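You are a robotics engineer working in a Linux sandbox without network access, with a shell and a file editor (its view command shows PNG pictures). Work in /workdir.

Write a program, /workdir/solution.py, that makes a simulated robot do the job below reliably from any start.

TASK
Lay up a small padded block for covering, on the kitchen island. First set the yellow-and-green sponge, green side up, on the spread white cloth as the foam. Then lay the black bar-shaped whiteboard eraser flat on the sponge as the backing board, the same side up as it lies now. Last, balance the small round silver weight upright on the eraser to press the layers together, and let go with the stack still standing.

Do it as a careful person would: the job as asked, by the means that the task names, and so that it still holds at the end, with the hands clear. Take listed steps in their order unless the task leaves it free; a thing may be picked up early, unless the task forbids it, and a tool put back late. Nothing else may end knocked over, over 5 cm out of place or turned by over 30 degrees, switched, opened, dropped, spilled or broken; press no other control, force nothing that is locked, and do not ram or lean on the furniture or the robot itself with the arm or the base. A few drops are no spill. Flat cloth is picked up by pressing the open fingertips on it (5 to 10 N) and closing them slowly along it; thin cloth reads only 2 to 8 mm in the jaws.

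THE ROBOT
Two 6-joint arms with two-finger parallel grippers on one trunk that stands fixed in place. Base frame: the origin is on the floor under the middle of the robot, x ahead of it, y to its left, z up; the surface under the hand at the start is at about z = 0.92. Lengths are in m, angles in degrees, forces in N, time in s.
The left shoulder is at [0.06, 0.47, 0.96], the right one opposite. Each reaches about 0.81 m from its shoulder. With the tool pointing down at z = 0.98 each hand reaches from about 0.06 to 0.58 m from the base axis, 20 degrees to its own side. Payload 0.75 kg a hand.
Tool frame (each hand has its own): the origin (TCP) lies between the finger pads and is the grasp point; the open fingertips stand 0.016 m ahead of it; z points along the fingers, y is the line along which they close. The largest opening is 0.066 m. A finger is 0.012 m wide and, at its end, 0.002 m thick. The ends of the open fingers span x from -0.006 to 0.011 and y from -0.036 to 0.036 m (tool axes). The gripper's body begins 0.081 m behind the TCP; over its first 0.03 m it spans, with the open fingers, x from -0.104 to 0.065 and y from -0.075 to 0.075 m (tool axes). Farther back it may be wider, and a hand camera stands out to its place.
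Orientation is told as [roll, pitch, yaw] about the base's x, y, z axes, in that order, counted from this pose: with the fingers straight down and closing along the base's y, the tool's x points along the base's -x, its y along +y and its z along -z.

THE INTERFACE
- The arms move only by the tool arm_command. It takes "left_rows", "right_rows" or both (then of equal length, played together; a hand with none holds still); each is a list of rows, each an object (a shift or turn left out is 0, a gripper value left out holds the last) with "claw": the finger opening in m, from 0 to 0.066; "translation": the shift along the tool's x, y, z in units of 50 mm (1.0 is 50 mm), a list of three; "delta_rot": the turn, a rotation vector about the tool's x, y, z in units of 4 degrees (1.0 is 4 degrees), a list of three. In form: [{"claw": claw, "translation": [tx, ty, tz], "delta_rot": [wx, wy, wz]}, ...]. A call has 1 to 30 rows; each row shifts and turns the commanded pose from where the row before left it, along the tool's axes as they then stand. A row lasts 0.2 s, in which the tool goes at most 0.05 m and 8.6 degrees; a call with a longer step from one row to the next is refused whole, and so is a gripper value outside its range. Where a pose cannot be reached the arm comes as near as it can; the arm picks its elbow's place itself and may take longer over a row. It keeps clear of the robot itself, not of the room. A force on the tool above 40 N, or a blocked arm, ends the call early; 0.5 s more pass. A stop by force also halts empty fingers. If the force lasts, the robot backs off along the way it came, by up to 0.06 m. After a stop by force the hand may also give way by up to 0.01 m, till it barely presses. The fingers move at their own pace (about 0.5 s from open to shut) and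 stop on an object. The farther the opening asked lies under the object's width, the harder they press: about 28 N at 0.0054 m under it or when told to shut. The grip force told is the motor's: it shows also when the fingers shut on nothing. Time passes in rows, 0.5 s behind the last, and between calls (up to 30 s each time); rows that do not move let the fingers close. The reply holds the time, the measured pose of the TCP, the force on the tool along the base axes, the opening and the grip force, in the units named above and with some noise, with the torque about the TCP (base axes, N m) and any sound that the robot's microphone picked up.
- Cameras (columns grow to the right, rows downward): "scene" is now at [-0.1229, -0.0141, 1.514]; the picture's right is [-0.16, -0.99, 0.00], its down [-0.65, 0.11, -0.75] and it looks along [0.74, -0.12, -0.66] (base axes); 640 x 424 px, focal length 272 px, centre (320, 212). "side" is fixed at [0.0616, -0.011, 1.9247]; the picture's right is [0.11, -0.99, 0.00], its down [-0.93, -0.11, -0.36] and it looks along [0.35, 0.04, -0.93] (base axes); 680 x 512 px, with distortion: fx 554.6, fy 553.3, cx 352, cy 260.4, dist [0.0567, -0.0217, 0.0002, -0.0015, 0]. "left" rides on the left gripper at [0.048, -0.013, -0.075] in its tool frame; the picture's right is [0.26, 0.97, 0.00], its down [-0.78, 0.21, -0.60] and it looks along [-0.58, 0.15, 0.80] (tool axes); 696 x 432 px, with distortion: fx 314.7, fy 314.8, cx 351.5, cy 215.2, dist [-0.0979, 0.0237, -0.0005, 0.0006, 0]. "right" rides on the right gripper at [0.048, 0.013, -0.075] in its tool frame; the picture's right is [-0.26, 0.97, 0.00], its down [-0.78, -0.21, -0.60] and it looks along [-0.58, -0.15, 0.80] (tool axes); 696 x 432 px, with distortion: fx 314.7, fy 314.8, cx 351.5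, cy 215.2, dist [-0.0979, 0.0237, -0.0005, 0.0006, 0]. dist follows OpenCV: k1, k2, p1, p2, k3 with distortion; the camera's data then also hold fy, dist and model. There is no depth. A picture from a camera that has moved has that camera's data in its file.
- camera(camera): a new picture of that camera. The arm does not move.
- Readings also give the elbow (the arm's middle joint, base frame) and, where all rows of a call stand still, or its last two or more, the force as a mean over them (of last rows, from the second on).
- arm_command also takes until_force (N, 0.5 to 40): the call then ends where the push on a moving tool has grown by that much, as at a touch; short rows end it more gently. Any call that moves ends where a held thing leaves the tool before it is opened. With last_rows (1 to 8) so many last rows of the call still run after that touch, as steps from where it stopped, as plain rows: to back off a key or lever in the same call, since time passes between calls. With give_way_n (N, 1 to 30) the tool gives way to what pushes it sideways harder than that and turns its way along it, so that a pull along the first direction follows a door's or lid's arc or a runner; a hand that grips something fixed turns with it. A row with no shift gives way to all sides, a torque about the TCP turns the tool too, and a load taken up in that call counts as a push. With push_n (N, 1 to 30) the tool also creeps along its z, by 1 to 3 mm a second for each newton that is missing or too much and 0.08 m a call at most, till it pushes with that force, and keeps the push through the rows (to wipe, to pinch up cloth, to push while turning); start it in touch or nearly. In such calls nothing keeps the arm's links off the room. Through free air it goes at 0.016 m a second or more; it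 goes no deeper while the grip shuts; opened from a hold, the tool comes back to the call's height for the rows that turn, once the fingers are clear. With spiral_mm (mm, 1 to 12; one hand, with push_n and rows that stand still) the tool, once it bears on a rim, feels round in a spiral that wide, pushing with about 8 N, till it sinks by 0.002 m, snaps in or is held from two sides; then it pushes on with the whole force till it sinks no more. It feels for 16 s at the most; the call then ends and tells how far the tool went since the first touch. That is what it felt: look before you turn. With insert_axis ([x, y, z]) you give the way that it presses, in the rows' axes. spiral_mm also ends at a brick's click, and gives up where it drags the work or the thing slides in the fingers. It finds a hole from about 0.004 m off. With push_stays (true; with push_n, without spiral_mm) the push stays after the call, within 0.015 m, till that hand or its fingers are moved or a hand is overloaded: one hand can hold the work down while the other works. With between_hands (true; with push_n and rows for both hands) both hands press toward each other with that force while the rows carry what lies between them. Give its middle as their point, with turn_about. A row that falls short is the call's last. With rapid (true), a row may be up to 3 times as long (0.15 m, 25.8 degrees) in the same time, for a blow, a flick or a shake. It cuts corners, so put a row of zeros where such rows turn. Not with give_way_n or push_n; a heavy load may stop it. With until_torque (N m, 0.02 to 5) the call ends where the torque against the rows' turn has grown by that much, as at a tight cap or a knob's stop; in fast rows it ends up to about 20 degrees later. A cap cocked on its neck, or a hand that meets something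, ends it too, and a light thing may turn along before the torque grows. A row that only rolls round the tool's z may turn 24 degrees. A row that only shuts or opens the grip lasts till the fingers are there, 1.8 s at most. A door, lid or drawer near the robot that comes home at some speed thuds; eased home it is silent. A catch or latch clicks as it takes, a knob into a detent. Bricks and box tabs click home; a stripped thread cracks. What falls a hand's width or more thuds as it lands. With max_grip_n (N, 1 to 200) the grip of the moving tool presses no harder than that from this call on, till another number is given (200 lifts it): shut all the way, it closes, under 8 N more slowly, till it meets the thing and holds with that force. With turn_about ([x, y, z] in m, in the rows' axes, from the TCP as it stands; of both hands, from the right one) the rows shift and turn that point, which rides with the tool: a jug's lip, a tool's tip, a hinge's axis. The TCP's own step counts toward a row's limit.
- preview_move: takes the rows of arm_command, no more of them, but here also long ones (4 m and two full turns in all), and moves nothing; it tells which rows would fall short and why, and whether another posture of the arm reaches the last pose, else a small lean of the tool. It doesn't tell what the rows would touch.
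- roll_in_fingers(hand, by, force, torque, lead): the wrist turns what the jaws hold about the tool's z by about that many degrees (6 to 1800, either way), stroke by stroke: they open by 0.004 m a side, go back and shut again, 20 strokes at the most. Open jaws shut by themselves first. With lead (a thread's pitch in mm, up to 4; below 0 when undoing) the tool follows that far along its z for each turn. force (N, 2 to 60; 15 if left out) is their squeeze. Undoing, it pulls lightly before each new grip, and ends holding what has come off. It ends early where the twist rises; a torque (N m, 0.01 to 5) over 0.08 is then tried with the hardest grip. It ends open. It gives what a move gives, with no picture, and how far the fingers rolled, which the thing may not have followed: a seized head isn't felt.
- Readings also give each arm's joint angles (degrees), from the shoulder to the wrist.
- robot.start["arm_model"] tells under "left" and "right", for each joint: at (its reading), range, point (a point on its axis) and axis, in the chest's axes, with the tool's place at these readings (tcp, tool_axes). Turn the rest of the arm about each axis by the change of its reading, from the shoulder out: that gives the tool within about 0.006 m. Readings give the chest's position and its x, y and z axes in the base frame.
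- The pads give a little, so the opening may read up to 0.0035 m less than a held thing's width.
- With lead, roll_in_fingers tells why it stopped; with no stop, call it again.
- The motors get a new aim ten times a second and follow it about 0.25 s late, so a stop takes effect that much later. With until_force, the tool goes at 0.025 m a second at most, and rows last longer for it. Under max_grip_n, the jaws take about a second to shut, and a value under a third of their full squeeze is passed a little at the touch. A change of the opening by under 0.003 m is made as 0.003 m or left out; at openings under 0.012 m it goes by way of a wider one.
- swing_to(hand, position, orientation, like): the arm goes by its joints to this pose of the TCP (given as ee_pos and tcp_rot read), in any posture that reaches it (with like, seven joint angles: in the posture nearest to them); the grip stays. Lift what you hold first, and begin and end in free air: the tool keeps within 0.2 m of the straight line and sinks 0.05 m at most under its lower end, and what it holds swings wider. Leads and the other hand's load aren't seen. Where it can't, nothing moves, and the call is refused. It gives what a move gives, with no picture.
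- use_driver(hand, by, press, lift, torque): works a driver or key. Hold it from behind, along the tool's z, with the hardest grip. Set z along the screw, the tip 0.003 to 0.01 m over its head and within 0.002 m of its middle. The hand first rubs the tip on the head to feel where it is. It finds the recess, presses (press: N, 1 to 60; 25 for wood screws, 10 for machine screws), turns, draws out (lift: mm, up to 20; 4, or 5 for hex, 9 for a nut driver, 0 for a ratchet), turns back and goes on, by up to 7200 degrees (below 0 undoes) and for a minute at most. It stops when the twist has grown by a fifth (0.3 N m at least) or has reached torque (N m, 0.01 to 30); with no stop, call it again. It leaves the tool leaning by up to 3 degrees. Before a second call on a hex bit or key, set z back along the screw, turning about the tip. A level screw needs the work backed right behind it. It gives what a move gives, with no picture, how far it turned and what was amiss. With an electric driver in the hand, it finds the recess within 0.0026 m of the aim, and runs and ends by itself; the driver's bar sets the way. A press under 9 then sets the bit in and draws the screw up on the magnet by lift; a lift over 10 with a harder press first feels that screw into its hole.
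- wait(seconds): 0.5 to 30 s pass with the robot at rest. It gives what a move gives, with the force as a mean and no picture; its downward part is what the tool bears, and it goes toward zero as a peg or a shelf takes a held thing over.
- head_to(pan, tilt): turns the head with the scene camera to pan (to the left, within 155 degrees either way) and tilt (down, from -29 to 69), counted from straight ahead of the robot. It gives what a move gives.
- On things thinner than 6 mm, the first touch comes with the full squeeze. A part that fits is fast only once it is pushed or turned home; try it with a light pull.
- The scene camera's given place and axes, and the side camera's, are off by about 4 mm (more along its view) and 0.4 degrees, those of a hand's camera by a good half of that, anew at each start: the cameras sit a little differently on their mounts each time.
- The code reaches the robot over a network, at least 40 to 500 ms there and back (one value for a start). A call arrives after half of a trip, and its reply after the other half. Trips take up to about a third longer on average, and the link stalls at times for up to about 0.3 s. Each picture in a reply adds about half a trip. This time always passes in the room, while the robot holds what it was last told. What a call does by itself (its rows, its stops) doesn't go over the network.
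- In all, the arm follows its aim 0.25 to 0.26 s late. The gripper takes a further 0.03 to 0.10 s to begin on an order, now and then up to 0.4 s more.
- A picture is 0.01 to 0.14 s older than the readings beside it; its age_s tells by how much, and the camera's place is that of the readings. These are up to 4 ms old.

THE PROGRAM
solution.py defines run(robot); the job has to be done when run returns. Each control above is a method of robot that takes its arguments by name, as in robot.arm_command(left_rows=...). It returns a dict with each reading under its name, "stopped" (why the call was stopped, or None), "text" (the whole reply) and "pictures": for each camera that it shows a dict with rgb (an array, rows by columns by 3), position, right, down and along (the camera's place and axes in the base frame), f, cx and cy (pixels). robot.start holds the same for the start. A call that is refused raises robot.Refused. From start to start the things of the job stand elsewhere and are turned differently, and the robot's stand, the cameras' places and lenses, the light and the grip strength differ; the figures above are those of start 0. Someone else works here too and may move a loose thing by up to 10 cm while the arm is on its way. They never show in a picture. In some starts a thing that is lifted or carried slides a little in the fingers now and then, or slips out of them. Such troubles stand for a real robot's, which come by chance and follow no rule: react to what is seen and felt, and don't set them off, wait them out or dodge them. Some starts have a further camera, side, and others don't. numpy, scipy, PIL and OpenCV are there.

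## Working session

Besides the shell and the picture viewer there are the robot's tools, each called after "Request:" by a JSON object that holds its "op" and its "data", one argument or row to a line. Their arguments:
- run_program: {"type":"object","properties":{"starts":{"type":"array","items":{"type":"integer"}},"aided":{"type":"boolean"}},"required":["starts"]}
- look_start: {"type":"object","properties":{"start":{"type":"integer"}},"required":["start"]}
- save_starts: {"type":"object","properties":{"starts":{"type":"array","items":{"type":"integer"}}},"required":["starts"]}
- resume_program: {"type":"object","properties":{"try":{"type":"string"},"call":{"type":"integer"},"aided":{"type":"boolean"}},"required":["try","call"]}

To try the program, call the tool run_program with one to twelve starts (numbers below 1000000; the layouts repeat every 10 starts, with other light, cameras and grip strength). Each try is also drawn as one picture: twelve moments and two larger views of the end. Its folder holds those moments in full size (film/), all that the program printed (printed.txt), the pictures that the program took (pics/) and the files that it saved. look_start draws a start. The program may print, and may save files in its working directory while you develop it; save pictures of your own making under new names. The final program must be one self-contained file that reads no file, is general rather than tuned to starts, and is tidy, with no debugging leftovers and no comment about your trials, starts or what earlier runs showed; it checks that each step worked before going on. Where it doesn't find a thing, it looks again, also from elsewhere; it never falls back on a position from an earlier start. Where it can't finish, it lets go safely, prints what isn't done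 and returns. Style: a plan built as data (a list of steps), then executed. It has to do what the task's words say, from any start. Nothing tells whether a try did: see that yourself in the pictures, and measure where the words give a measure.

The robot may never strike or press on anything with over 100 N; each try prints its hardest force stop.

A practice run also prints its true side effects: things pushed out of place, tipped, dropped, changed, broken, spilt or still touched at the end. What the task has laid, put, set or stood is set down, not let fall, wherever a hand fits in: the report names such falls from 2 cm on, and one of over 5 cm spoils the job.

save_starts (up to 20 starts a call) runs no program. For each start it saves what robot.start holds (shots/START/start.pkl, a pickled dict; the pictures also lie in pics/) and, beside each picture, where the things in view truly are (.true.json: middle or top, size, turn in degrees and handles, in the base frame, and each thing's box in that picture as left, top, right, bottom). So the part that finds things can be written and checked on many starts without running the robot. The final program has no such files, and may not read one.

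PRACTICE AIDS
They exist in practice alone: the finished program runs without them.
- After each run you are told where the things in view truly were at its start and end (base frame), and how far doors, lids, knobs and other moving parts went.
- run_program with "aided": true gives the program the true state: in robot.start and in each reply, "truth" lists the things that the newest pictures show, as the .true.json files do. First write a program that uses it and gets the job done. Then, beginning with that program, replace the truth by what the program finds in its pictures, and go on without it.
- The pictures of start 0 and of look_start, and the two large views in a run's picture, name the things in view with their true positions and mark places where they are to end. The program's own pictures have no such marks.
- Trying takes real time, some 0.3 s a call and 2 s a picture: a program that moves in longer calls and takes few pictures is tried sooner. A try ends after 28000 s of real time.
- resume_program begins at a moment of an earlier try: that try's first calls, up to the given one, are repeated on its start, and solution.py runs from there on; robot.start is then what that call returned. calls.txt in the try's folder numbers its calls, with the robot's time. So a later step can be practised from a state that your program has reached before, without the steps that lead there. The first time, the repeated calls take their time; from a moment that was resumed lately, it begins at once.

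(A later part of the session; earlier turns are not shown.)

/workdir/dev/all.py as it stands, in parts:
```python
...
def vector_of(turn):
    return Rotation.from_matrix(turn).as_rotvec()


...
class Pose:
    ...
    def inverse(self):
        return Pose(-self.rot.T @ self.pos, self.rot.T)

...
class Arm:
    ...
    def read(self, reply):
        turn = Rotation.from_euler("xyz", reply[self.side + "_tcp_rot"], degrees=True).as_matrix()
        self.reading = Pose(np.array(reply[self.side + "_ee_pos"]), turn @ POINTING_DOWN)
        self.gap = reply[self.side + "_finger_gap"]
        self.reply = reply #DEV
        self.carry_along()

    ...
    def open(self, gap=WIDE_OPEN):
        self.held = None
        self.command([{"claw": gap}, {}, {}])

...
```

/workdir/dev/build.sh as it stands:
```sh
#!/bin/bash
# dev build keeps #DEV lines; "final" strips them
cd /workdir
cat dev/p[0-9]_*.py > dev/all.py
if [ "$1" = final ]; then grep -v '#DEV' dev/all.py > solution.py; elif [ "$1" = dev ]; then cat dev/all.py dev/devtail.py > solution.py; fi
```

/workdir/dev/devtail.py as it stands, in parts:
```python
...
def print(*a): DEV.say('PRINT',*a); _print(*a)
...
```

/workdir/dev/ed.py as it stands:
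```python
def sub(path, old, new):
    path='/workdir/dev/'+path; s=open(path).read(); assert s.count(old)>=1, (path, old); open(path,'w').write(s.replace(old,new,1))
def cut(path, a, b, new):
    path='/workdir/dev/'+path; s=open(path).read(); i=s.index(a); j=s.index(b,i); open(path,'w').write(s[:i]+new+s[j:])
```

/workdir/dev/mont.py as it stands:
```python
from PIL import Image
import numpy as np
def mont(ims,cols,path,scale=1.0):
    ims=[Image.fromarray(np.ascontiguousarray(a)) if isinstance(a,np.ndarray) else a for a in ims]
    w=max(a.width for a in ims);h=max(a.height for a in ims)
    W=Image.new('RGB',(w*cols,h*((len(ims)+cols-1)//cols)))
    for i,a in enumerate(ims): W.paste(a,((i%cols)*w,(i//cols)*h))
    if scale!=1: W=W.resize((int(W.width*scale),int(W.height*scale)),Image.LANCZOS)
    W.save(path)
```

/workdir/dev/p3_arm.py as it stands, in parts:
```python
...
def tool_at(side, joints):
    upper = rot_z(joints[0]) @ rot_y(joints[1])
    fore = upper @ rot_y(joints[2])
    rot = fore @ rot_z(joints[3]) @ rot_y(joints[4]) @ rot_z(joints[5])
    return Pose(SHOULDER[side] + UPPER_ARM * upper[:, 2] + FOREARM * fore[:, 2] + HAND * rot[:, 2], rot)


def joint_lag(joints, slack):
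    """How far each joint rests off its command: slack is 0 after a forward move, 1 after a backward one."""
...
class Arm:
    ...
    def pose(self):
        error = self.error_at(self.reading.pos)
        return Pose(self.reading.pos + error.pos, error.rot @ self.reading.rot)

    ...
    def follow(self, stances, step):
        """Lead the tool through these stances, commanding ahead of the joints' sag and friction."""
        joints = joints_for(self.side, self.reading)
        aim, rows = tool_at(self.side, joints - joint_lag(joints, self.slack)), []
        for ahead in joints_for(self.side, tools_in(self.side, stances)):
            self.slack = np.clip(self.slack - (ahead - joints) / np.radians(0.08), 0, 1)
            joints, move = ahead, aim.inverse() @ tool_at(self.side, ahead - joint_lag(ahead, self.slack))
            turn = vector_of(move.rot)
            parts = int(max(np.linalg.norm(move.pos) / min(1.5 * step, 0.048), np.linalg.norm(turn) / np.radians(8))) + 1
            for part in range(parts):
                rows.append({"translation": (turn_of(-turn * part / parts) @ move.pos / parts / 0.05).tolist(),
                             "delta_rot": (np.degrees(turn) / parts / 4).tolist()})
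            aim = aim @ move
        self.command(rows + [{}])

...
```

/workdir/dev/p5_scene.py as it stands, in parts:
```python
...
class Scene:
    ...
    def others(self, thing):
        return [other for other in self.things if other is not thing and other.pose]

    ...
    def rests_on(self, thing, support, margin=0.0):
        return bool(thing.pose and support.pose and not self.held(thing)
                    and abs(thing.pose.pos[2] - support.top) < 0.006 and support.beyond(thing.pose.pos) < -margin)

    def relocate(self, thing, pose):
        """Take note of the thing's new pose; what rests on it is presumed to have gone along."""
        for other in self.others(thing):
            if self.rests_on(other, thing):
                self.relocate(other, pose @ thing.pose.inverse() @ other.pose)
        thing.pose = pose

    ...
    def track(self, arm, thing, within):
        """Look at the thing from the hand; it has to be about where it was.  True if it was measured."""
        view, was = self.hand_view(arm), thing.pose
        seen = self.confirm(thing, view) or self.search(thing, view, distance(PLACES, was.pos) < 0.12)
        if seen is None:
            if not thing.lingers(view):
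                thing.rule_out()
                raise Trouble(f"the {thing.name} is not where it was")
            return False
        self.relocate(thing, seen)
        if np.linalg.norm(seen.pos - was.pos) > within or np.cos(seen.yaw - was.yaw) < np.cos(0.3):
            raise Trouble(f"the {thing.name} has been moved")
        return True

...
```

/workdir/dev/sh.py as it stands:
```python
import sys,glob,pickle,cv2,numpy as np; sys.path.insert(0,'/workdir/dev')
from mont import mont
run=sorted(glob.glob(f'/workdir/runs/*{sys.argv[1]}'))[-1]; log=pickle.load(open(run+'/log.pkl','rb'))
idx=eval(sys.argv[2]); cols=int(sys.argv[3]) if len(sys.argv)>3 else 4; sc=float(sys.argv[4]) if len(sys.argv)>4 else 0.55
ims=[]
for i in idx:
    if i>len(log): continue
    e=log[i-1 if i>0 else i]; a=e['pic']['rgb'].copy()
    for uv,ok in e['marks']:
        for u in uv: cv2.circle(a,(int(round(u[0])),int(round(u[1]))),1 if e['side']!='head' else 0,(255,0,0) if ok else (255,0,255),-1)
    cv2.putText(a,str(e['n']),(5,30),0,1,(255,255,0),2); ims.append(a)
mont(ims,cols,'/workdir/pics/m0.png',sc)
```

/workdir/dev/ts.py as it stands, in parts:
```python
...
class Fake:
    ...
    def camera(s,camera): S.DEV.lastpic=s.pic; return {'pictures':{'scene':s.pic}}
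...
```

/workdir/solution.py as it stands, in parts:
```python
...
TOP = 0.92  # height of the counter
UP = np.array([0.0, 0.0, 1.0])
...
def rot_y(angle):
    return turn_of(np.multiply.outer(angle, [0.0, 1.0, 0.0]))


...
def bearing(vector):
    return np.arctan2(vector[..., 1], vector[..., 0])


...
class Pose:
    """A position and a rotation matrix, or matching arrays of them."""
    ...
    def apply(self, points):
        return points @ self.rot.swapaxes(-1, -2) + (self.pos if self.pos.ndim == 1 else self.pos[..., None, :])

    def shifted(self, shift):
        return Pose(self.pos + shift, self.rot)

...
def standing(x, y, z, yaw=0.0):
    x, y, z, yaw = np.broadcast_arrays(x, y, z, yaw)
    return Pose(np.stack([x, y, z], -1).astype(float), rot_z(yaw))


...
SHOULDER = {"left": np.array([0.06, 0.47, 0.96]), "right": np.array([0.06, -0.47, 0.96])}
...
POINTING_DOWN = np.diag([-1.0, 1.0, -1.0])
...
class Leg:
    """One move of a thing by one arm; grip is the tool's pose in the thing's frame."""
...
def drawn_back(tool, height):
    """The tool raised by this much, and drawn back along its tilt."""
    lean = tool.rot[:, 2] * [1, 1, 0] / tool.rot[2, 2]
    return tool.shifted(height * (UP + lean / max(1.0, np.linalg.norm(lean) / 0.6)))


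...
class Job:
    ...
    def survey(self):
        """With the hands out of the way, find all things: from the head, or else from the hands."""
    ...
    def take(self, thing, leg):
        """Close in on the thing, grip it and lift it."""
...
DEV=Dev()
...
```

Request:
{"op": "run_program", "data": {
  "starts": [35,5,30,37],
  "aided": true
}}

```text
start 35: the program ran to its end; ended at 1059 s after 597 calls; force stops 0; side effects: none; picture: runs/037_start35/film.png
truly, at the start (base frame, m): sponge middle [0.486, -0.102, 0.936]; dish cloth middle [0.523, 0.118, 0.923], its own corners [[0.41, 0.207, 0.924], [0.431, 0.011, 0.923], [0.629, 0.032, 0.923], [0.607, 0.228, 0.923]], 100% lying open; whiteboard eraser middle [0.334, -0.087, 0.933], turned -107.0 degrees; napkin weight middle [0.373, 0.166, 0.933], turned -56.0 degrees; butcher block board middle [0.402, -0.445, 0.932], turned -90.0 degrees; squeezed lime wedge middle [0.442, -0.44, 0.952], turned 10.0 degrees; squeezed lime wedge middle [0.472, -0.38, 0.952], turned -40.0 degrees; squeezed lime wedge middle [0.442, -0.32, 0.952], turned -90.0 degrees
truly, at the end (base frame, m): sponge middle [0.486, -0.102, 0.936]; dish cloth middle [0.522, 0.118, 0.923], its own corners [[0.41, 0.206, 0.924], [0.432, 0.01, 0.923], [0.629, 0.033, 0.923], [0.606, 0.229, 0.923]], 100% lying open; whiteboard eraser middle [0.334, -0.087, 0.933], turned -107.0 degrees; napkin weight middle [0.368, 0.162, 0.933], turned -36.0 degrees; butcher block board middle [0.402, -0.445, 0.932], turned -90.0 degrees; squeezed lime wedge middle [0.442, -0.44, 0.952], turned 10.0 degrees; squeezed lime wedge middle [0.472, -0.38, 0.952], turned -40.0 degrees; squeezed lime wedge middle [0.442, -0.32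, 0.952], turned -90.0 degrees
28 36

start 5: the program ran to its end; ended at 507 s after 273 calls; force stops 0; side effects: napkin weight tipped; picture: runs/037_start5/film.png
truly, at the start (base frame, m): sponge middle [0.486, -0.102, 0.936]; dish cloth middle [0.523, 0.118, 0.923], its own corners [[0.41, 0.207, 0.924], [0.431, 0.011, 0.923], [0.629, 0.032, 0.923], [0.607, 0.228, 0.923]], 100% lying open; whiteboard eraser middle [0.334, -0.087, 0.933], turned -107.0 degrees; napkin weight middle [0.373, 0.166, 0.933], turned -56.0 degrees; butcher block board middle [0.402, -0.445, 0.932], turned -90.0 degrees; squeezed lime wedge middle [0.442, -0.44, 0.952], turned 10.0 degrees; squeezed lime wedge middle [0.472, -0.38, 0.952], turned -40.0 degrees; squeezed lime wedge middle [0.442, -0.32, 0.952], turned -90.0 degrees
truly, at the end (base frame, m): sponge middle [0.486, -0.102, 0.936]; dish cloth middle [0.524, 0.119, 0.923], its own corners [[0.413, 0.209, 0.924], [0.43, 0.014, 0.923], [0.628, 0.031, 0.923], [0.611, 0.227, 0.923]], 100% lying open; whiteboard eraser middle [0.334, -0.087, 0.933], turned -107.0 degrees; napkin weight middle [0.44, 0.231, 0.934], turned -50.0 degrees; butcher block board middle [0.402, -0.445, 0.932], turned -90.0 degrees; squeezed lime wedge middle [0.442, -0.44, 0.952], turned 10.0 degrees; squeezed lime wedge middle [0.472, -0.38, 0.952], turned -40.0 degrees; squeezed lime wedge middle [0.442, -0.32, 0.952], turned -90.0 degrees
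, in steer
    arm.move(thing.pose @ offset, step)
    ~~~~~~~~^^^^^^^^^^^^^^^^^^^^^^^^^^^
  File "solution.py", line 804, in move
    self.follow(self.way_to(goal, step)[1:], step)
    ~~~~~~~~~~~^^^^^^^^^^^^^^^^^^^^^^^^^^^^^^^^^^^
  File "solution.py", line 788, in follow
    turn = vector_of(move.rot)
  File "solution.py", line 45, in vector_of
    return Rotation.from_matrix(turn).as_rotvec()
           ~~~~~~~~~~~~~~~~~~~~^^^^^^
  File "scipy/spatial/transform/_rotation.pyx", line 1143, in scipy.spatial.transform._rotation.Rotation.from_matrix
ValueError: Non-positive determinant (left-handed or null coordinate frame) in rotation matrix 0: [[ 0.  0. -0.]
 [ 0.  0. -0.]
 [-0. -0.  0.]].

start 30: the program ran to its end; ended at 1136 s after 477 calls; force stops 0; side effects: none; picture: runs/037_start30/film.png
truly, at the start (base frame, m): sponge middle [0.491, -0.319, 0.936]; dish cloth middle [0.523, -0.132, 0.923], its own corners [[0.41, -0.043, 0.924], [0.431, -0.239, 0.923], [0.629, -0.218, 0.923], [0.607, -0.022, 0.923]], 100% lying open; whiteboard eraser middle [0.37, -0.307, 0.933], turned -72.0 degrees; napkin weight middle [0.588, 0.063, 0.933], turned -139.0 degrees; squeezed lime wedge middle [0.537, -0.57, 0.952], turned -90.0 degrees; squeezed lime wedge middle [0.567, -0.63, 0.952], turned -40.0 degrees; butcher block board middle [0.497, -0.695, 0.932], turned -90.0 degrees; squeezed lime wedge middle [0.537, -0.69, 0.952], turned 10.0 degrees
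truly, at the end (base frame, m): sponge middle [0.491, -0.319, 0.936]; dish cloth middle [0.523, -0.132, 0.923], its own corners [[0.41, -0.043, 0.924], [0.431, -0.239, 0.923], [0.629, -0.218, 0.923], [0.607, -0.022, 0.923]], 100% lying open; whiteboard eraser middle [0.37, -0.307, 0.933], turned -72.0 degrees; napkin weight middle [0.679, 0.046, 0.933], turned -145.0 degrees; butcher block board middle [0.497, -0.695, 0.932], turned -90.0 degrees; squeezed lime wedge middle [0.537, -0.57, 0.952], turned -90.0 degrees; squeezed lime wedge middle [0.537, -0.69, 0.952], turned 10.0 degrees; squeezed lime wedge middle [0.567, -0.63, 0.952], turned -40.0 degrees
2 36

start 37: the program ran to its end; ended at 405 s after 255 calls; force stops 0; side effects: napkin weight tipped; napkin weight on the floor; picture: runs/037_start37/film.png
truly, at the start (base frame, m): sponge middle [0.496, -0.306, 0.936]; dish cloth middle [0.523, -0.082, 0.923], its own corners [[0.41, 0.007, 0.924], [0.431, -0.189, 0.923], [0.629, -0.168, 0.923], [0.607, 0.028, 0.923]], 100% lying open; whiteboard eraser middle [0.337, -0.159, 0.933], turned 25.0 degrees; napkin weight middle [0.47, 0.133, 0.933], turned -18.0 degrees; squeezed lime wedge middle [0.464, -0.52, 0.952], turned -90.0 degrees
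truly, at the end (base frame, m): sponge middle [0.496, -0.306, 0.936]; dish cloth middle [0.523, -0.082, 0.923], its own corners [[0.41, 0.007, 0.924], [0.431, -0.189, 0.923], [0.629, -0.168, 0.923], [0.607, 0.028, 0.923]], 100% lying open; whiteboard eraser middle [0.337, -0.159, 0.933], turned 25.0 degrees; napkin weight middle [0.388, 0.21, 0.014], turned -83.0 degrees; butcher block board middle [0.424, -0.645, 0.932], turned -90.0 degrees; squeezed lime wedge middle [0.464, -0.64, 0.952], turned 10.0 degrees; squeezed lime wedge middle [0.464, -0.52, 0.952], turned -90.0 degrees; squeezed lime wedge middle [0.494, -0.58, 0.952], turned -40.0 degrees
Traceback (most recent call last):
  File "solution.py", line 1384, in run
    try: _run(Spy(robot))
         ~~~~^^^^^^^^^^^^
  File "solution.py", line 1400, in _run
    yaw=bearing(w.pose.pos-SHOULDER[arm.side])
                ^^^^^^^^^^
AttributeError: 'NoneType' object has no attribute 'pos'
```

```bash
cd /workdir && python - <<'E'
import pickle,numpy as np
np.set_printoptions(precision=1,suppress=True)
o=pickle.load(open('runs/037_start35/grips.pkl','rb'))
for k,r in sorted(enumerate(o),key=lambda kr:(kr[1]['tilt'],kr[1]['fwd'],kr[1]['force'])):
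    print(k,r['tilt'],r['fwd'],r['force'],r['stage'],r.get('gap'),r.get('F'),r.get('corner'),r.get('a'),r.get('b'),r.get('why','')[:30])
E
for s in 5 37; do echo == $s; grep -E '^gap|STOPPED' runs/037_start$s/dev.txt | cut -c1-100; done
```

```text
10 12 -7 10 ok 0.039 8.7 [-4.4 -3.1 -0.6] (0, np.float64(-3.5)) (0, np.float64(-3.7)) 
9 12 -7 16 lift 0.0387 15.5 [-4.7 -0.7 -0.9] None None the weight has slipped out of 
3 12 -7 28 ok 0.0387 26.1 [-3.8  2.7 -0.8] (5, np.float64(-1.8)) (5, np.float64(-1.7)) 
4 12 -4 10 ok 0.039 9.1 [-2.5  1.2 -1.1] (0, np.float64(-4.1)) (4, np.float64(-5.2)) 
0 12 -4 16 ok 0.0387 15.9 [-2.7  3.1 -1. ] (1, np.float64(-3.8)) (4, np.float64(-4.5)) 
25 12 -4 28 carry 0.0385 26.0 [-2.   0.8 -0.8] (0, np.float64(-3.5)) None the weight has slipped out of 
15 12 -1 10 lift 0.039 8.9 [ 0.3 -1.5 -0.6] None None the weight has slipped out of 
24 12 -1 16 ok 0.039 16.0 [ 1.9  0.5 -0.8] (0, np.float64(-3.8)) (8, np.float64(-5.8)) 
18 12 -1 28 ok 0.0385 26.0 [ 0.3 -1.2 -1.1] (0, np.float64(-4.4)) (4, np.float64(-5.5)) 
14 12 2 10 carry 0.039 8.5 [ 3.3  0.3 -0.8] (0, np.float64(-4.0)) None the weight has slipped out of 
13 12 2 16 ok 0.0387 15.4 [ 3.9 -0.1 -0.6] (0, np.float64(-3.8)) (0, np.float64(-3.5)) 
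8 12 2 28 ok 0.0385 25.6 [ 3.1  3.  -0.3] (0, np.float64(-4.2)) (1, np.float64(-3.6)) 
21 25 -7 10 ok 0.039 9.7 [-4.9  1.1  0.1] (0, np.float64(-4.0)) (3, np.float64(-6.6)) 
23 25 -7 16 ok 0.0387 15.4 [-3.6 -2.  -0. ] (0, np.float64(-3.5)) (12, np.float64(-9.0)) 
28 25 -7 28 ok 0.0385 25.4 [-4.9  0.4  0.1] (0, np.float64(-3.8)) (3, np.float64(-4.9)) 
34 25 -4 10 ok 0.039 9.3 [-0.9  3.7 -0. ] (0, np.float64(-3.1)) (1, np.float64(-4.0)) 
19 25 -4 16 ok 0.0387 16.2 [-2.1 -3.7 -0.2] (0, np.float64(-3.7)) (5, np.float64(-5.4)) 
26 25 -4 28 ok 0.0385 25.2 [-1.3  0.  -0.4] (7, np.float64(-1.7)) (7, np.float64(-2.0)) 
11 25 -1 10 ok 0.039 8.4 [ 1.1 -1.1  0.1] (1, np.float64(-3.5)) (1, np.float64(-4.4)) 
17 25 -1 16 ok 0.039 16.2 [ 1.2  0.4 -0.4] (0, np.float64(-3.9)) (2, np.float64(-5.4)) 
7 25 -1 28 ok 0.0385 25.5 [ 1.2  2.  -0.1] (0, np.float64(-3.4)) (0, np.float64(-3.6)) 
5 25 2 10 ok 0.039 8.9 [ 2.8 -0.9 -0.1] (0, np.float64(-4.0)) (0, np.float64(-3.6)) 
31 25 2 16 ok 0.039 16.0 [ 6.2  0.9 -0.3] (0, np.float64(-3.1)) (1, np.float64(-4.1)) 
20 25 2 28 ok 0.0385 25.6 [ 4.2 -0.2 -0.2] (1, np.float64(-3.3)) (1, np.float64(-3.4)) 
29 38 -7 10 lift 0.0387 8.9 [-5.6 -0.4  0.4] None None the weight has slipped out of 
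27 38 -7 16 lift 0.0385 16.0 [-5.4 -0.4  0.3] None None the weight has slipped out of 
6 38 -7 28 lift 0.038 25.4 [-5.1 -2.2  0.4] None None the weight has slipped out of 
30 38 -4 10 ok 0.0393 8.7 [-1.1 -4.   0.5] (0, np.float64(-2.3)) (0, np.float64(-2.7)) 
12 38 -4 16 ok 0.0387 15.3 [-1.9 -2.4  0.3] (0, np.float64(-2.6)) (0, np.float64(-2.5)) 
32 38 -4 28 ok 0.0385 26.5 [-4.3 -0.9  0.2] (0, np.float64(-2.1)) (0, np.float64(-3.1)) 
2 38 -1 10 carry 0.039 9.9 [ 1.4 -0.3  0.8] (0, np.float64(-2.8)) None the weight has slipped out of 
35 38 -1 16 ok 0.0387 15.8 [ 0.5 -0.5  1.1] (0, np.float64(-2.7)) (0, np.float64(-3.0)) 
22 38 -1 28 ok 0.0385 26.1 [1.  0.3 0.6] (1, np.float64(-2.6)) (1, np.float64(-2.9)) 
33 38 2 10 ok 0.039 9.0 [ 4.8 -1.7  0.4] (0, np.float64(-3.0)) (3, np.float64(-5.5)) 
1 38 2 16 ok 0.0387 15.6 [ 4.3 -1.1  0.6] (0, np.float64(-2.2)) (0, np.float64(-2.8)) 
16 38 2 28 ok 0.0385 25.9 [4.2 1.9 0.8] (8, np.float64(-0.0)) (8, np.float64(-0.8)) 
== 5
gap 0.0387 16.5 offset [ 0.8 -0.1 -1.6] after [ 1.3  1.2 -1.7]
gap 0.0387 15.0 offset [ 1.1 -0.3 -0. ] after [ 1.5 -4.  -0.2]
gap 0.039 8.3 offset [-0.2  0.   0. ] after [0.8 1.4 0. ]
gap 0.0385 26.3 offset [ 1.9  0.7 -2. ] after [ 2.2 -1.1 -1.9]
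gap 0.039 9.2 offset [ 0.5  0.  -1.6] after [ 0.9 -3.3 -1.3]
gap 0.039 9.0 offset [ 0.5 -1.1 -0.8] after [ 1.1 -2.1 -0.7]
gap 0.0385 25.7 offset [ 1.5  0.1 -0.3] after [ 1.7 -1.3 -0.4]
STOPPED stopped in row 4 (left hand): the held thing left the tool; the commanded pose is now the me
gap 0.0364 9.5 offset [ 0.7 -1.7 -0.8] after [ 1.4 -2.3 -0.6]
STOPPED stopped in row 3 (left hand): the held thing left the tool; the commanded pose is now the me
gap 0.0341 26.1 offset [ 2.9 -0.9  1.9] after [ 3.4 -1.1  1.9]
gap 0.0356 25.5 offset [ 2.8 -0.4  2.7] after [ 2.6 -3.1  2.7]
== 37
gap 0.0389 15.5 offset [ 0.7 -0.8 -0.4] after [ 1.6  2.  -0.7]
gap 0.0389 15.3 offset [-0.1 -1.2  0.9] after [-0.1  2.1  0.3]
gap 0.0391 8.3 offset [-0.1  0.3  1.7] after [-0.2 -0.6  1. ]
gap 0.0387 25.9 offset [ 0.3 -1.3  0.2] after [ 0.7 -5.  -0.2]
gap 0.0391 8.2 offset [-0.7 -1.3 -0.2] after [-0.7 -1.3 -0.3]
gap 0.0391 8.9 offset [ 1.1 -1.3  0.5] after [ 1.  -3.   0.2]
gap 0.0382 25.8 offset [-0.   0.6  1. ] after [-0.   0.6  0.8]
STOPPED stopped in row 5 (left hand): the held thing left the tool; the commanded pose is now the me
gap 0.0385 25.6 offset [ 0.7 -2.4  0.5] after [ 0.9 -7.2  0.1]
gap 0.0385 25.4 offset [-0.1 -0.8 -0.4] after [ 0.2 -5.1 -0.4]
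gap 0.0387 16.0 offset [-1.1  0.3 -0.1] after [-1.1 -5.4 -0.3]
gap 0.0391 9.2 offset [-0.5  1.  -0.3] after [ 0.2  2.3 -0.1]
gap 0.0391 9.1 offset [ 0.8 -2.8  0.1] after [ 0.9 -5.1  0.3]
STOPPED stopped in row 1 (left hand): the held thing left the tool; the commanded pose is now the me
```

```bash
cd /workdir && python - <<'E'
import pickle,numpy as np
np.set_printoptions(precision=1,suppress=True)
for s in (5,37):
    log=pickle.load(open(f'runs/037_start{s}/log.pkl','rb')); print('==',s,len(log))
    last=None
    for e in log:
        t=e['truth'].get('napkin weight')
        if not t: continue
        if e.get('held') or t.get('tilt',0)!=last:
            print(e['n'],e['side'],e.get('held'),t['centre'],t.get('tilt'), e.get('tool') and round(1000*(t['centre'][2]-e['tool'][0][2]),1), e.get('tool') and round(np.degrees(np.arccos(-e['tool'][1][2,2]))))
        last=t.get('tilt',0)
E
grep -n STOPPED runs/037_start5/dev.txt | cut -c1-60; grep -B2 -A1 STOPPED runs/037_start5/dev.txt | cut -c1-100
```

```text
== 5 89
1 head None [0.373, 0.166, 0.933] 0 None None
5 left weight [0.368, 0.172, 0.962] 0 -3.1 12
9 left weight [0.357, 0.18, 0.962] 0 -4.9 38
13 left weight [0.36, 0.18, 0.961] 0 -4.8 38
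17 left weight [0.366, 0.172, 0.961] 0 -3.8 12
21 left weight [0.365, 0.17, 0.961] 0 -3.5 12
25 left weight [0.359, 0.176, 0.962] 0 -4.1 25
29 left weight [0.36, 0.181, 0.962] 0 -5.1 38
30 head None [0.422, 0.235, 0.934] 146 None None
== 37 74
1 head None [0.47, 0.133, 0.933] 0 None None
5 left weight [0.465, 0.139, 0.957] 0 -3.5 11
9 left weight [0.449, 0.148, 0.96] 0 -4.6 38
13 left weight [0.452, 0.146, 0.959] 0 -5.1 38
17 left weight [0.456, 0.137, 0.955] 1 -3.7 11
18 left None [0.465, 0.134, 0.933] 0 -71.3 12
21 left weight [0.459, 0.137, 0.956] 0 -4.1 11
25 left weight [0.453, 0.141, 0.957] 0 -5.0 25
34 left weight [0.455, 0.142, 0.955] 1 -4.1 25
35 left None [0.463, 0.137, 0.933] 0 -69.7 12
39 left weight [0.454, 0.141, 0.953] 1 -4.1 11
40 left None [0.464, 0.135, 0.933] 0 -66.9 12
44 left weight [0.458, 0.139, 0.954] 1 -3.4 11
45 left None [0.465, 0.134, 0.933] 0 -69.0 13
48 left weight [0.461, 0.14, 0.956] 0 -3.5 11
52 left weight [0.451, 0.141, 0.957] 1 -4.7 24
53 head None [0.388, 0.21, 0.014] 146 None None
81:STOPPED stopped in row 4 (left hand): the held thing left
242:STOPPED stopped in row 3 (left hand): the held thing lef
gap 0.0385 25.7 offset [ 1.5  0.1 -0.3] after [ 1.7 -1.3 -0.4]
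#29 left reg (141, 141) err [ 1.  -3.4  2.3] [-2.2 -1.2  2.7] bend 115 gap 0.0385
STOPPED stopped in row 4 (left hand): the held thing left the tool; the commanded pose is now the me
#30 head 0
--
   lingers 0.4 1.0
   miss [-0.9 -0.2 -0.2] 0.4
STOPPED stopped in row 3 (left hand): the held thing left the tool; the commanded pose is now the me
#65 head 0
```

```bash
cd /workdir && ls -ld --time-style=full-iso runs/036_start35 runs/037_start*/ runs/037_start*/dev.txt dev/exp_map.py | cut -c30-; python dev/sh.py 037_start5 '[30,31,32,33,34,35]' 3 0.66
```

```text
5 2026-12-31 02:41:39.423862086 +0000 dev/exp_map.py
6 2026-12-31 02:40:44.922043813 +0000 runs/036_start35
6 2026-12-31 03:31:22.198171920 +0000 runs/037_start30/
6 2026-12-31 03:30:43.132179898 +0000 runs/037_start30/dev.txt
6 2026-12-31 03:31:45.242172892 +0000 runs/037_start35/
0 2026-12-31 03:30:47.349940715 +0000 runs/037_start35/dev.txt
6 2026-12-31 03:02:18.698098382 +0000 runs/037_start37/
9 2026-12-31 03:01:57.959071069 +0000 runs/037_start37/dev.txt
6 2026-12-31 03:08:00.486112798 +0000 runs/037_start5/
9 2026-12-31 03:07:32.354306247 +0000 runs/037_start5/dev.txt
```

View /workdir/pics/m0.png

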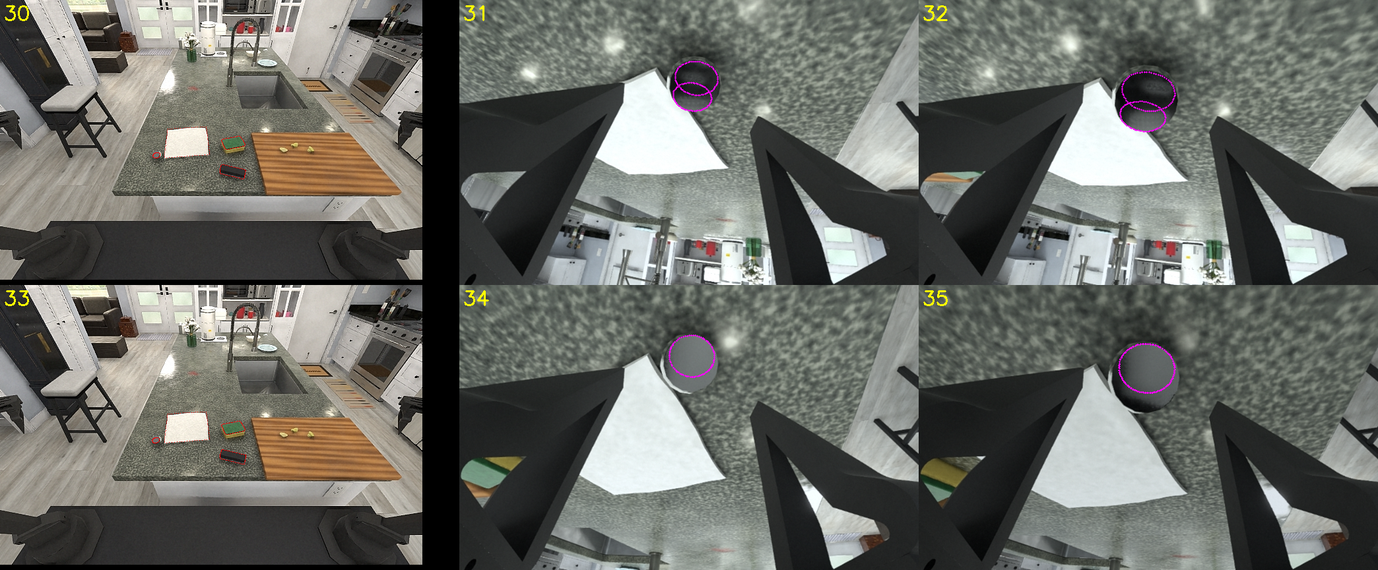

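```bash
cd /workdir && python - <<'E'
import glob,re,pickle,numpy as np
for f in sorted(glob.glob('runs/0[0-3]*/dev.txt')):
    if '037_' in f: continue
    L=open(f).read().split('\n'); out=[]; thing=None; n=None
    for l in L:
        if l.startswith('LEG'): thing=l.split()[1][0]; n=None
        if l.startswith('gap') and thing: out.append(thing); n=0
        if l.startswith('#') and n is not None: n+=1
        if 'slipped' in l and 'PRINT' in l: out.append(f'[LOST after {n} looks]')
    if out: print(f[5:-8],' '.join(out))
E
```

```text
011_start7 s
012_start7 s
013_start7 s e
014_start7 s
014_start9 s
017_start0 s
017_start3 s
017_start7 s
017_start9 s
018_start0 s
018_start7 s
018_start9 s
020_start5 s e e w
020_start7 s e w w
020_start9 s e
021_start0 s e w w
021_start1 s s e w
021_start2 s e
021_start3 s e w w
021_start4 s e w w [LOST after 0 looks] w
021_start9 s e w
022_start2 s e w w
022_start3 s e w w
022_start5 s e e w [LOST after 1 looks]
022_start6 s e w w
022_start8 s e w w
022_start9 s e w
028_start31 s s e e e w w
028_start33 s e w [LOST after 0 looks] w [LOST after 0 looks] w w [LOST after 0 looks]
028_start35 s s e e w w
028_start36 s e w w w
028_start38 s e w w w
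028_start39 s e e w [LOST after 0 looks] w
031_start30 s e w w [LOST after 0 looks] w [LOST after 0 looks] w
031_start33 s e w w e w e
031_start35 s e e w [LOST after 0 looks] w [LOST after 0 looks] w [LOST after 0 looks] w
031_start37 s e w w w
031_start44 s e w w w
```

```bash
cd /workdir/dev && python - <<'E'
from ed import sub
sub('p3_arm.py','''            joints, move = ahead, aim.inverse() @ tool_at(self.side, ahead - joint_lag(ahead, self.slack))
            turn = vector_of(move.rot)
''','''            last, joints, aim = aim, ahead, tool_at(self.side, ahead - joint_lag(ahead, self.slack))
            move = last.inverse() @ aim
            turn = vector_of(move.rot)
''')
sub('p3_arm.py','''            aim = aim @ move
''','')
sub('p5_scene.py','''    def relocate(self, thing, pose):
        """Take note of the thing's new pose; what rests on it is presumed to have gone along."""
        for other in self.others(thing):
            if self.rests_on(other, thing):
                self.relocate(other, pose @ thing.pose.inverse() @ other.pose)
''','''    def relocate(self, thing, pose, unseen):
        """Take note of the thing's new pose; unseen things that rest on it are presumed to have gone along."""
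        for other in unseen:
            if self.rests_on(other, thing):
                self.relocate(other, pose @ thing.pose.inverse() @ other.pose, unseen)
''')
sub('p5_scene.py','''        self.relocate(thing, seen)
        if np.linalg''','''        self.relocate(thing, seen, self.things)
        if np.linalg''')
sub('p5_scene.py','''                        self.relocate(thing, seen)
''','''                        self.relocate(thing, seen, missing)
''')
E
cd .. && python - <<'E'
import json,glob
for s in range(10):
    f=glob.glob(f'shots/{s}/pics/*scene.true.json')[0]; d=json.load(open(f)); d=d if isinstance(d,list) else d.get('things',d)
    print(s,[(t['name'][:8],t.get('centre')[:2]) for t in d if t['name'] in('napkin weight','dish cloth','sponge','whiteboard eraser')])
E
```

```text
0 [('sponge', [0.491, -0.319]), ('dish clo', [0.523, -0.132]), ('whiteboa', [0.37, -0.307]), ('napkin w', [0.588, 0.063])]
1 [('sponge', [0.493, -0.069]), ('dish clo', [0.573, 0.168]), ('whiteboa', [0.366, 0.072]), ('napkin w', [0.412, 0.244])]
2 [('sponge', [0.692, -0.238]), ('dish clo', [0.523, -0.082]), ('whiteboa', [0.41, -0.315]), ('napkin w', [0.685, 0.109])]
3 [('sponge', [0.629, -0.312]), ('dish clo', [0.523, -0.082]), ('whiteboa', [0.503, -0.324]), ('napkin w', [0.526, 0.094])]
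4 [('sponge', [0.645, -0.267]), ('dish clo', [0.523, -0.082]), ('whiteboa', [0.514, -0.249]), ('napkin w', [0.669, 0.148])]
5 [('sponge', [0.486, -0.102]), ('dish clo', [0.523, 0.118]), ('whiteboa', [0.334, -0.087]), ('napkin w', [0.373, 0.166])]
6 [('sponge', [0.604, -0.29]), ('dish clo', [0.523, -0.082]), ('whiteboa', [0.303, -0.203]), ('napkin w', [0.621, 0.067])]
7 [('sponge', [0.496, -0.306]), ('dish clo', [0.523, -0.082]), ('whiteboa', [0.337, -0.159]), ('napkin w', [0.47, 0.133])]
8 [('sponge', [0.659, -0.318]), ('dish clo', [0.523, -0.082]), ('whiteboa', [0.36, -0.333]), ('napkin w', [0.538, 0.102])]
9 [('sponge', [0.46, -0.014]), ('dish clo', [0.573, 0.168]), ('whiteboa', [0.333, -0.071]), ('napkin w', [0.392, 0.202])]
```

```bash
cd /workdir && cat > dev/exp_map.py <<'E'

def _run(robot):
    job=Job(robot); job.survey()
    w=job.things['weight']; home=w.pose.pos+[-0.03,-0.02,0]
    arm=job.arms[0]; rng=np.random.default_rng(int(home[0]*1e7)%1000); out=[]
    for k in range(24):
        tilt,force,dy=25,(14,28)[k%2],rng.uniform(-0.4,0.4)
        try:
            if not w.pose or DEV.truth['napkin weight']['tilt']>30: break
            yaw=bearing(w.pose.pos-SHOULDER[arm.side])+dy
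            rot=rot_y(-np.radians(tilt))@POINTING_DOWN
            grip=Pose(-rot@np.array([0.008,0,0.016])+[-0.002,0,0.001],rot)
            leg=Leg(0,arm,grip,standing(*w.pose.pos,yaw),standing(*home,bearing(home-SHOULDER[arm.side])+dy),True)
            w.squeeze=force; rec=dict(force=force,stage='approach'); out.append(rec)
            shut=arm.shut
            def spy(f):
                shut(f); rec['stage']='lift'; rec['gap']=arm.gap; rec['F']=arm.reply[arm.side+'_gripper_force']
                rec['corner']=(w.pose.inverse()@arm.pose).apply(np.array([0.008,0,0.016]))*1000
            arm.shut=spy
            try: job.take(w,leg)
            finally: arm.shut=shut
            rec['stage']='carry'; t=DEV.truth['napkin weight']; rec['a']=(t.get('tilt'),round(float(1000*(t['centre'][2]-arm.reading.pos[2])),1))
            p=leg.target.shifted(0.02*UP)@arm.grip.inverse()
            arm.move(p.shifted([-0.03,-0.08,0.0]),0.02); arm.move(p,0.02)
            robot.camera(camera=arm.side); t=DEV.truth['napkin weight']; rec['b']=(t.get('tilt'),round(float(1000*(t['centre'][2]-arm.reading.pos[2])),1))
            arm.among_things=True
            arm.move(leg.target.shifted(-0.003*UP)@arm.grip.inverse(),0.004)
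            w.pose=standing(*w.pose.pos[:2],TOP); arm.open(); rec['stage']='ok'; w.ruled_out=[]
            arm.move(drawn_back(arm.pose,0.05)); arm.among_things=False
        except Trouble as e:
            rec['why']=str(e); w.ruled_out=[]; job.survey(); rec['end']=DEV.truth['napkin weight']['tilt']
        pickle.dump(out,open('grips.pkl','wb'))
    print(sum(r['stage']=='ok' for r in out),len(out))
E
dev/build.sh dev && cat dev/exp_map.py >> solution.py
```

```text
(no output)
```

Request:
{"op": "run_program", "data": {
  "starts": [15,21,29,38],
  "aided": true
}}

```text
start 15: the program ran to its end; ended at 559 s after 390 calls; force stops 0; side effects: none; picture: runs/038_start15/film.png
truly, at the start (base frame, m): sponge middle [0.486, -0.102, 0.936]; dish cloth middle [0.523, 0.118, 0.923], its own corners [[0.41, 0.207, 0.924], [0.431, 0.011, 0.923], [0.629, 0.032, 0.923], [0.607, 0.228, 0.923]], 100% lying open; whiteboard eraser middle [0.334, -0.087, 0.933], turned -107.0 degrees; napkin weight middle [0.373, 0.166, 0.933], turned -56.0 degrees; butcher block board middle [0.402, -0.445, 0.932], turned -90.0 degrees; squeezed lime wedge middle [0.442, -0.44, 0.952], turned 10.0 degrees; squeezed lime wedge middle [0.472, -0.38, 0.952], turned -40.0 degrees; squeezed lime wedge middle [0.442, -0.32, 0.952], turned -90.0 degrees
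truly, at the end (base frame, m): sponge middle [0.486, -0.102, 0.936]; dish cloth middle [0.523, 0.118, 0.923], its own corners [[0.41, 0.207, 0.924], [0.431, 0.011, 0.923], [0.629, 0.032, 0.923], [0.607, 0.228, 0.923]], 100% lying open; whiteboard eraser middle [0.334, -0.087, 0.933], turned -107.0 degrees; napkin weight middle [0.339, 0.144, 0.933], turned -61.0 degrees; butcher block board middle [0.402, -0.445, 0.932], turned -90.0 degrees; squeezed lime wedge middle [0.442, -0.44, 0.952], turned 10.0 degrees; squeezed lime wedge middle [0.472, -0.38, 0.952], turned -40.0 degrees; squeezed lime wedge middle [0.442, -0.32, 0.952], turned -90.0 degrees
24 24

start 21: the program ran to its end; ended at 611 s after 387 calls; force stops 0; side effects: none; picture: runs/038_start21/film.png
truly, at the start (base frame, m): sponge middle [0.493, -0.069, 0.936]; dish cloth middle [0.573, 0.168, 0.923], its own corners [[0.46, 0.257, 0.924], [0.481, 0.061, 0.923], [0.679, 0.082, 0.923], [0.657, 0.278, 0.923]], 100% lying open; whiteboard eraser middle [0.366, 0.072, 0.933], turned -163.0 degrees; napkin weight middle [0.412, 0.244, 0.933], turned 11.0 degrees; butcher block board middle [0.437, -0.395, 0.932], turned -90.0 degrees; squeezed lime wedge middle [0.477, -0.39, 0.952], turned 10.0 degrees; squeezed lime wedge middle [0.507, -0.33, 0.952], turned -40.0 degrees; squeezed lime wedge middle [0.477, -0.27, 0.952], turned -90.0 degrees
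truly, at the end (base frame, m): sponge middle [0.493, -0.069, 0.936]; dish cloth middle [0.573, 0.168, 0.923], its own corners [[0.46, 0.257, 0.924], [0.481, 0.061, 0.923], [0.679, 0.082, 0.923], [0.657, 0.278, 0.923]], 100% lying open; whiteboard eraser middle [0.366, 0.072, 0.933], turned -163.0 degrees; napkin weight middle [0.378, 0.22, 0.933], turned 4.0 degrees; butcher block board middle [0.437, -0.395, 0.932], turned -90.0 degrees; squeezed lime wedge middle [0.477, -0.39, 0.952], turned 10.0 degrees; squeezed lime wedge middle [0.507, -0.33, 0.952], turned -40.0 degrees; squeezed lime wedge middle [0.477, -0.27, 0.952], turned -90.0 degrees
24 24

start 29: the program ran to its end; ended at 712 s after 392 calls; force stops 0; side effects: none; picture: runs/038_start29/film.png
truly, at the start (base frame, m): sponge middle [0.46, -0.014, 0.936]; dish cloth middle [0.573, 0.168, 0.923], its own corners [[0.46, 0.257, 0.924], [0.482, 0.061, 0.923], [0.679, 0.082, 0.923], [0.657, 0.278, 0.923]], 100% lying open; whiteboard eraser middle [0.333, -0.071, 0.933], turned 121.0 degrees; napkin weight middle [0.392, 0.202, 0.933], turned -61.0 degrees; squeezed lime wedge middle [0.481, -0.27, 0.952], turned -90.0 degrees; squeezed lime wedge middle [0.511, -0.33, 0.952], turned -40.0 degrees; butcher block board middle [0.441, -0.395, 0.932], turned -90.0 degrees; squeezed lime wedge middle [0.481, -0.39, 0.952], turned 10.0 degrees
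truly, at the end (base frame, m): sponge middle [0.46, -0.014, 0.936]; dish cloth middle [0.573, 0.168, 0.923], its own corners [[0.46, 0.257, 0.924], [0.482, 0.061, 0.923], [0.679, 0.082, 0.923], [0.657, 0.278, 0.923]], 100% lying open; whiteboard eraser middle [0.333, -0.071, 0.933], turned 121.0 degrees; napkin weight middle [0.359, 0.181, 0.933], turned -55.0 degrees; butcher block board middle [0.441, -0.395, 0.932], turned -90.0 degrees; squeezed lime wedge middle [0.481, -0.39, 0.952], turned 10.0 degrees; squeezed lime wedge middle [0.511, -0.33, 0.952], turned -40.0 degrees; squeezed lime wedge middle [0.481, -0.27, 0.952], turned -90.0 degrees
21 24

start 38: the program ran to its end; ended at 661 s after 307 calls; force stops 0; side effects: none; picture: runs/038_start38/film.png
truly, at the start (base frame, m): sponge middle [0.659, -0.318, 0.936]; dish cloth middle [0.523, -0.082, 0.923], its own corners [[0.41, 0.007, 0.924], [0.431, -0.189, 0.923], [0.629, -0.168, 0.923], [0.607, 0.028, 0.923]], 100% lying open; whiteboard eraser middle [0.36, -0.333, 0.933], turned 86.0 degrees; napkin weight middle [0.538, 0.102, 0.933], turned -80.0 degrees; squeezed lime wedge middle [0.666, -0.52, 0.952], turned -90.0 degrees; butcher block board middle [0.626, -0.645, 0.932], turned -90.0 degrees; squeezed lime wedge middle [0.696, -0.58, 0.952], turned -40.0 degrees; squeezed lime wedge middle [0.666, -0.64, 0.952], turned 10.0 degrees
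truly, at the end (base frame, m): sponge middle [0.659, -0.318, 0.936]; dish cloth middle [0.523, -0.082, 0.923], its own corners [[0.41, 0.007, 0.924], [0.431, -0.189, 0.923], [0.629, -0.168, 0.923], [0.607, 0.028, 0.923]], 100% lying open; whiteboard eraser middle [0.36, -0.333, 0.933], turned 86.0 degrees; napkin weight middle [0.627, 0.071, 0.933], turned -84.0 degrees; butcher block board middle [0.626, -0.645, 0.932], turned -90.0 degrees; squeezed lime wedge middle [0.666, -0.64, 0.952], turned 10.0 degrees; squeezed lime wedge middle [0.666, -0.52, 0.952], turned -90.0 degrees
0 24
```

```bash
cd /workdir && cat > dev/gm.py <<'E'
import pickle,numpy as np,glob,sys
np.set_printoptions(precision=0,suppress=True)
for f in sorted(glob.glob(f'/workdir/runs/{sys.argv[1]}*/grips.pkl')):
    o=pickle.load(open(f,'rb')); print(f)
    for force in sorted({r['force'] for r in o}):
        print(' ',force,' '.join((f"{r['a'][0]}/{r['b'][0]}/{r['b'][1]-r['a'][1]:.0f}" if r['stage']=='ok' else f"[{r['stage']}#{k} {r.get('corner')} {r.get('gap')} end {r.get('end')}]") for k,r in enumerate(o) if r['force']==force))
E
python dev/gm.py 038
```

```text
/workdir/runs/038_start15/grips.pkl
  14 0/0/-0 0/1/1 1/0/0 0/0/1 0/0/1 0/0/1 1/0/-0 0/1/1 1/0/1 0/1/1 0/0/0 0/1/1
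  28 0/0/1 1/0/1 1/0/0 1/1/0 1/0/1 0/0/-0 0/0/1 0/0/0 1/0/1 1/0/0 0/0/-0 1/0/0
/workdir/runs/038_start21/grips.pkl
  14 0/1/1 0/1/0 0/0/1 0/0/1 0/1/1 0/0/1 1/1/1 1/0/1 1/1/-0 0/1/0 0/0/1 0/0/-0
  28 1/0/0 0/1/0 0/0/0 1/1/0 0/0/1 1/1/1 0/0/1 0/1/0 0/1/2 1/0/1 1/0/1 1/0/1
/workdir/runs/038_start29/grips.pkl
  14 1/0/0 [lift#2 [-1.  0.  0.] 0.0392 end 0] 0/1/1 [lift#6 [0. 2. 0.] 0.0389 end 0] 1/1/1 3/3/0 [lift#12 [-0.  3. -0.] 0.0389 end 0] 1/0/-0 0/1/1 1/1/1 1/0/1 1/1/1
  28 1/1/0 1/0/0 1/0/0 1/0/0 1/0/0 1/0/0 1/0/-0 1/1/1 1/3/-0 1/0/0 1/2/-1 1/0/-1
/workdir/runs/038_start38/grips.pkl
  14 [approach#0 None None end 0] [approach#2 None None end 0] [approach#4 None None end 0] [approach#6 None None end 0] [approach#8 None None end 0] [approach#10 None None end 0] [approach#12 None None end 0] [approach#14 None None end 0] [approach#16 None None end 0] [approach#18 None None end 0] [approach#20 None None end 0] [approach#22 None None end 0]
  28 [approach#1 None None end 0] [approach#3 None None end 0] [approach#5 None None end 0] [approach#7 None None end 0] [approach#9 None None end 0] [approach#11 None None end 0] [approach#13 None None end 0] [approach#15 None None end 0] [approach#17 None None end 0] [approach#19 None None end 0] [approach#21 None None end 0] [approach#23 None None end 0]
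```

```bash
cd /workdir && dev/build.sh final && awk 'length>120{print FILENAME":"NR": "length": "$0}' solution.py; python -m pyflakes solution.py 2>&1 | head; grep -n 'aim' dev/p3_arm.py; grep -n 'relocate' dev/p*.py
```

```text
solution.py:745: 122:         hand = both_fingers(np.vstack([BLADE, KNUCKLE]), self.gap) + [np.vstack([PALM, *both_fingers(KNUCKLE, self.gap)])]
solution.py:746: 123:         return [self.pose.apply(part) for part in hand] + [np.vstack([self.pose.apply(-HAND * UP) + joint, elbow + joint])]
solution.py:782: 121:             parts = int(max(np.linalg.norm(move.pos) / min(1.5 * step, 0.048), np.linalg.norm(turn) / np.radians(8))) + 1
solution.py:906: 122:             onward = [(leg_costs(arm, grips_for(thing), stops, goals, relief).min(2) + goal_costs).min(1) for arm in arms]
python3.13: No module named pyflakes
173:        aim, rows = tool_at(self.side, joints - joint_lag(joints, self.slack)), []
176:            last, joints, aim = aim, ahead, tool_at(self.side, ahead - joint_lag(ahead, self.slack))
177:            move = last.inverse() @ aim
dev/p5_scene.py:36:    def relocate(self, thing, pose, unseen):
dev/p5_scene.py:40:                self.relocate(other, pose @ thing.pose.inverse() @ other.pose, unseen)
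dev/p5_scene.py:142:        self.relocate(thing, seen, self.things)
dev/p5_scene.py:158:                        self.relocate(thing, seen, missing)
```

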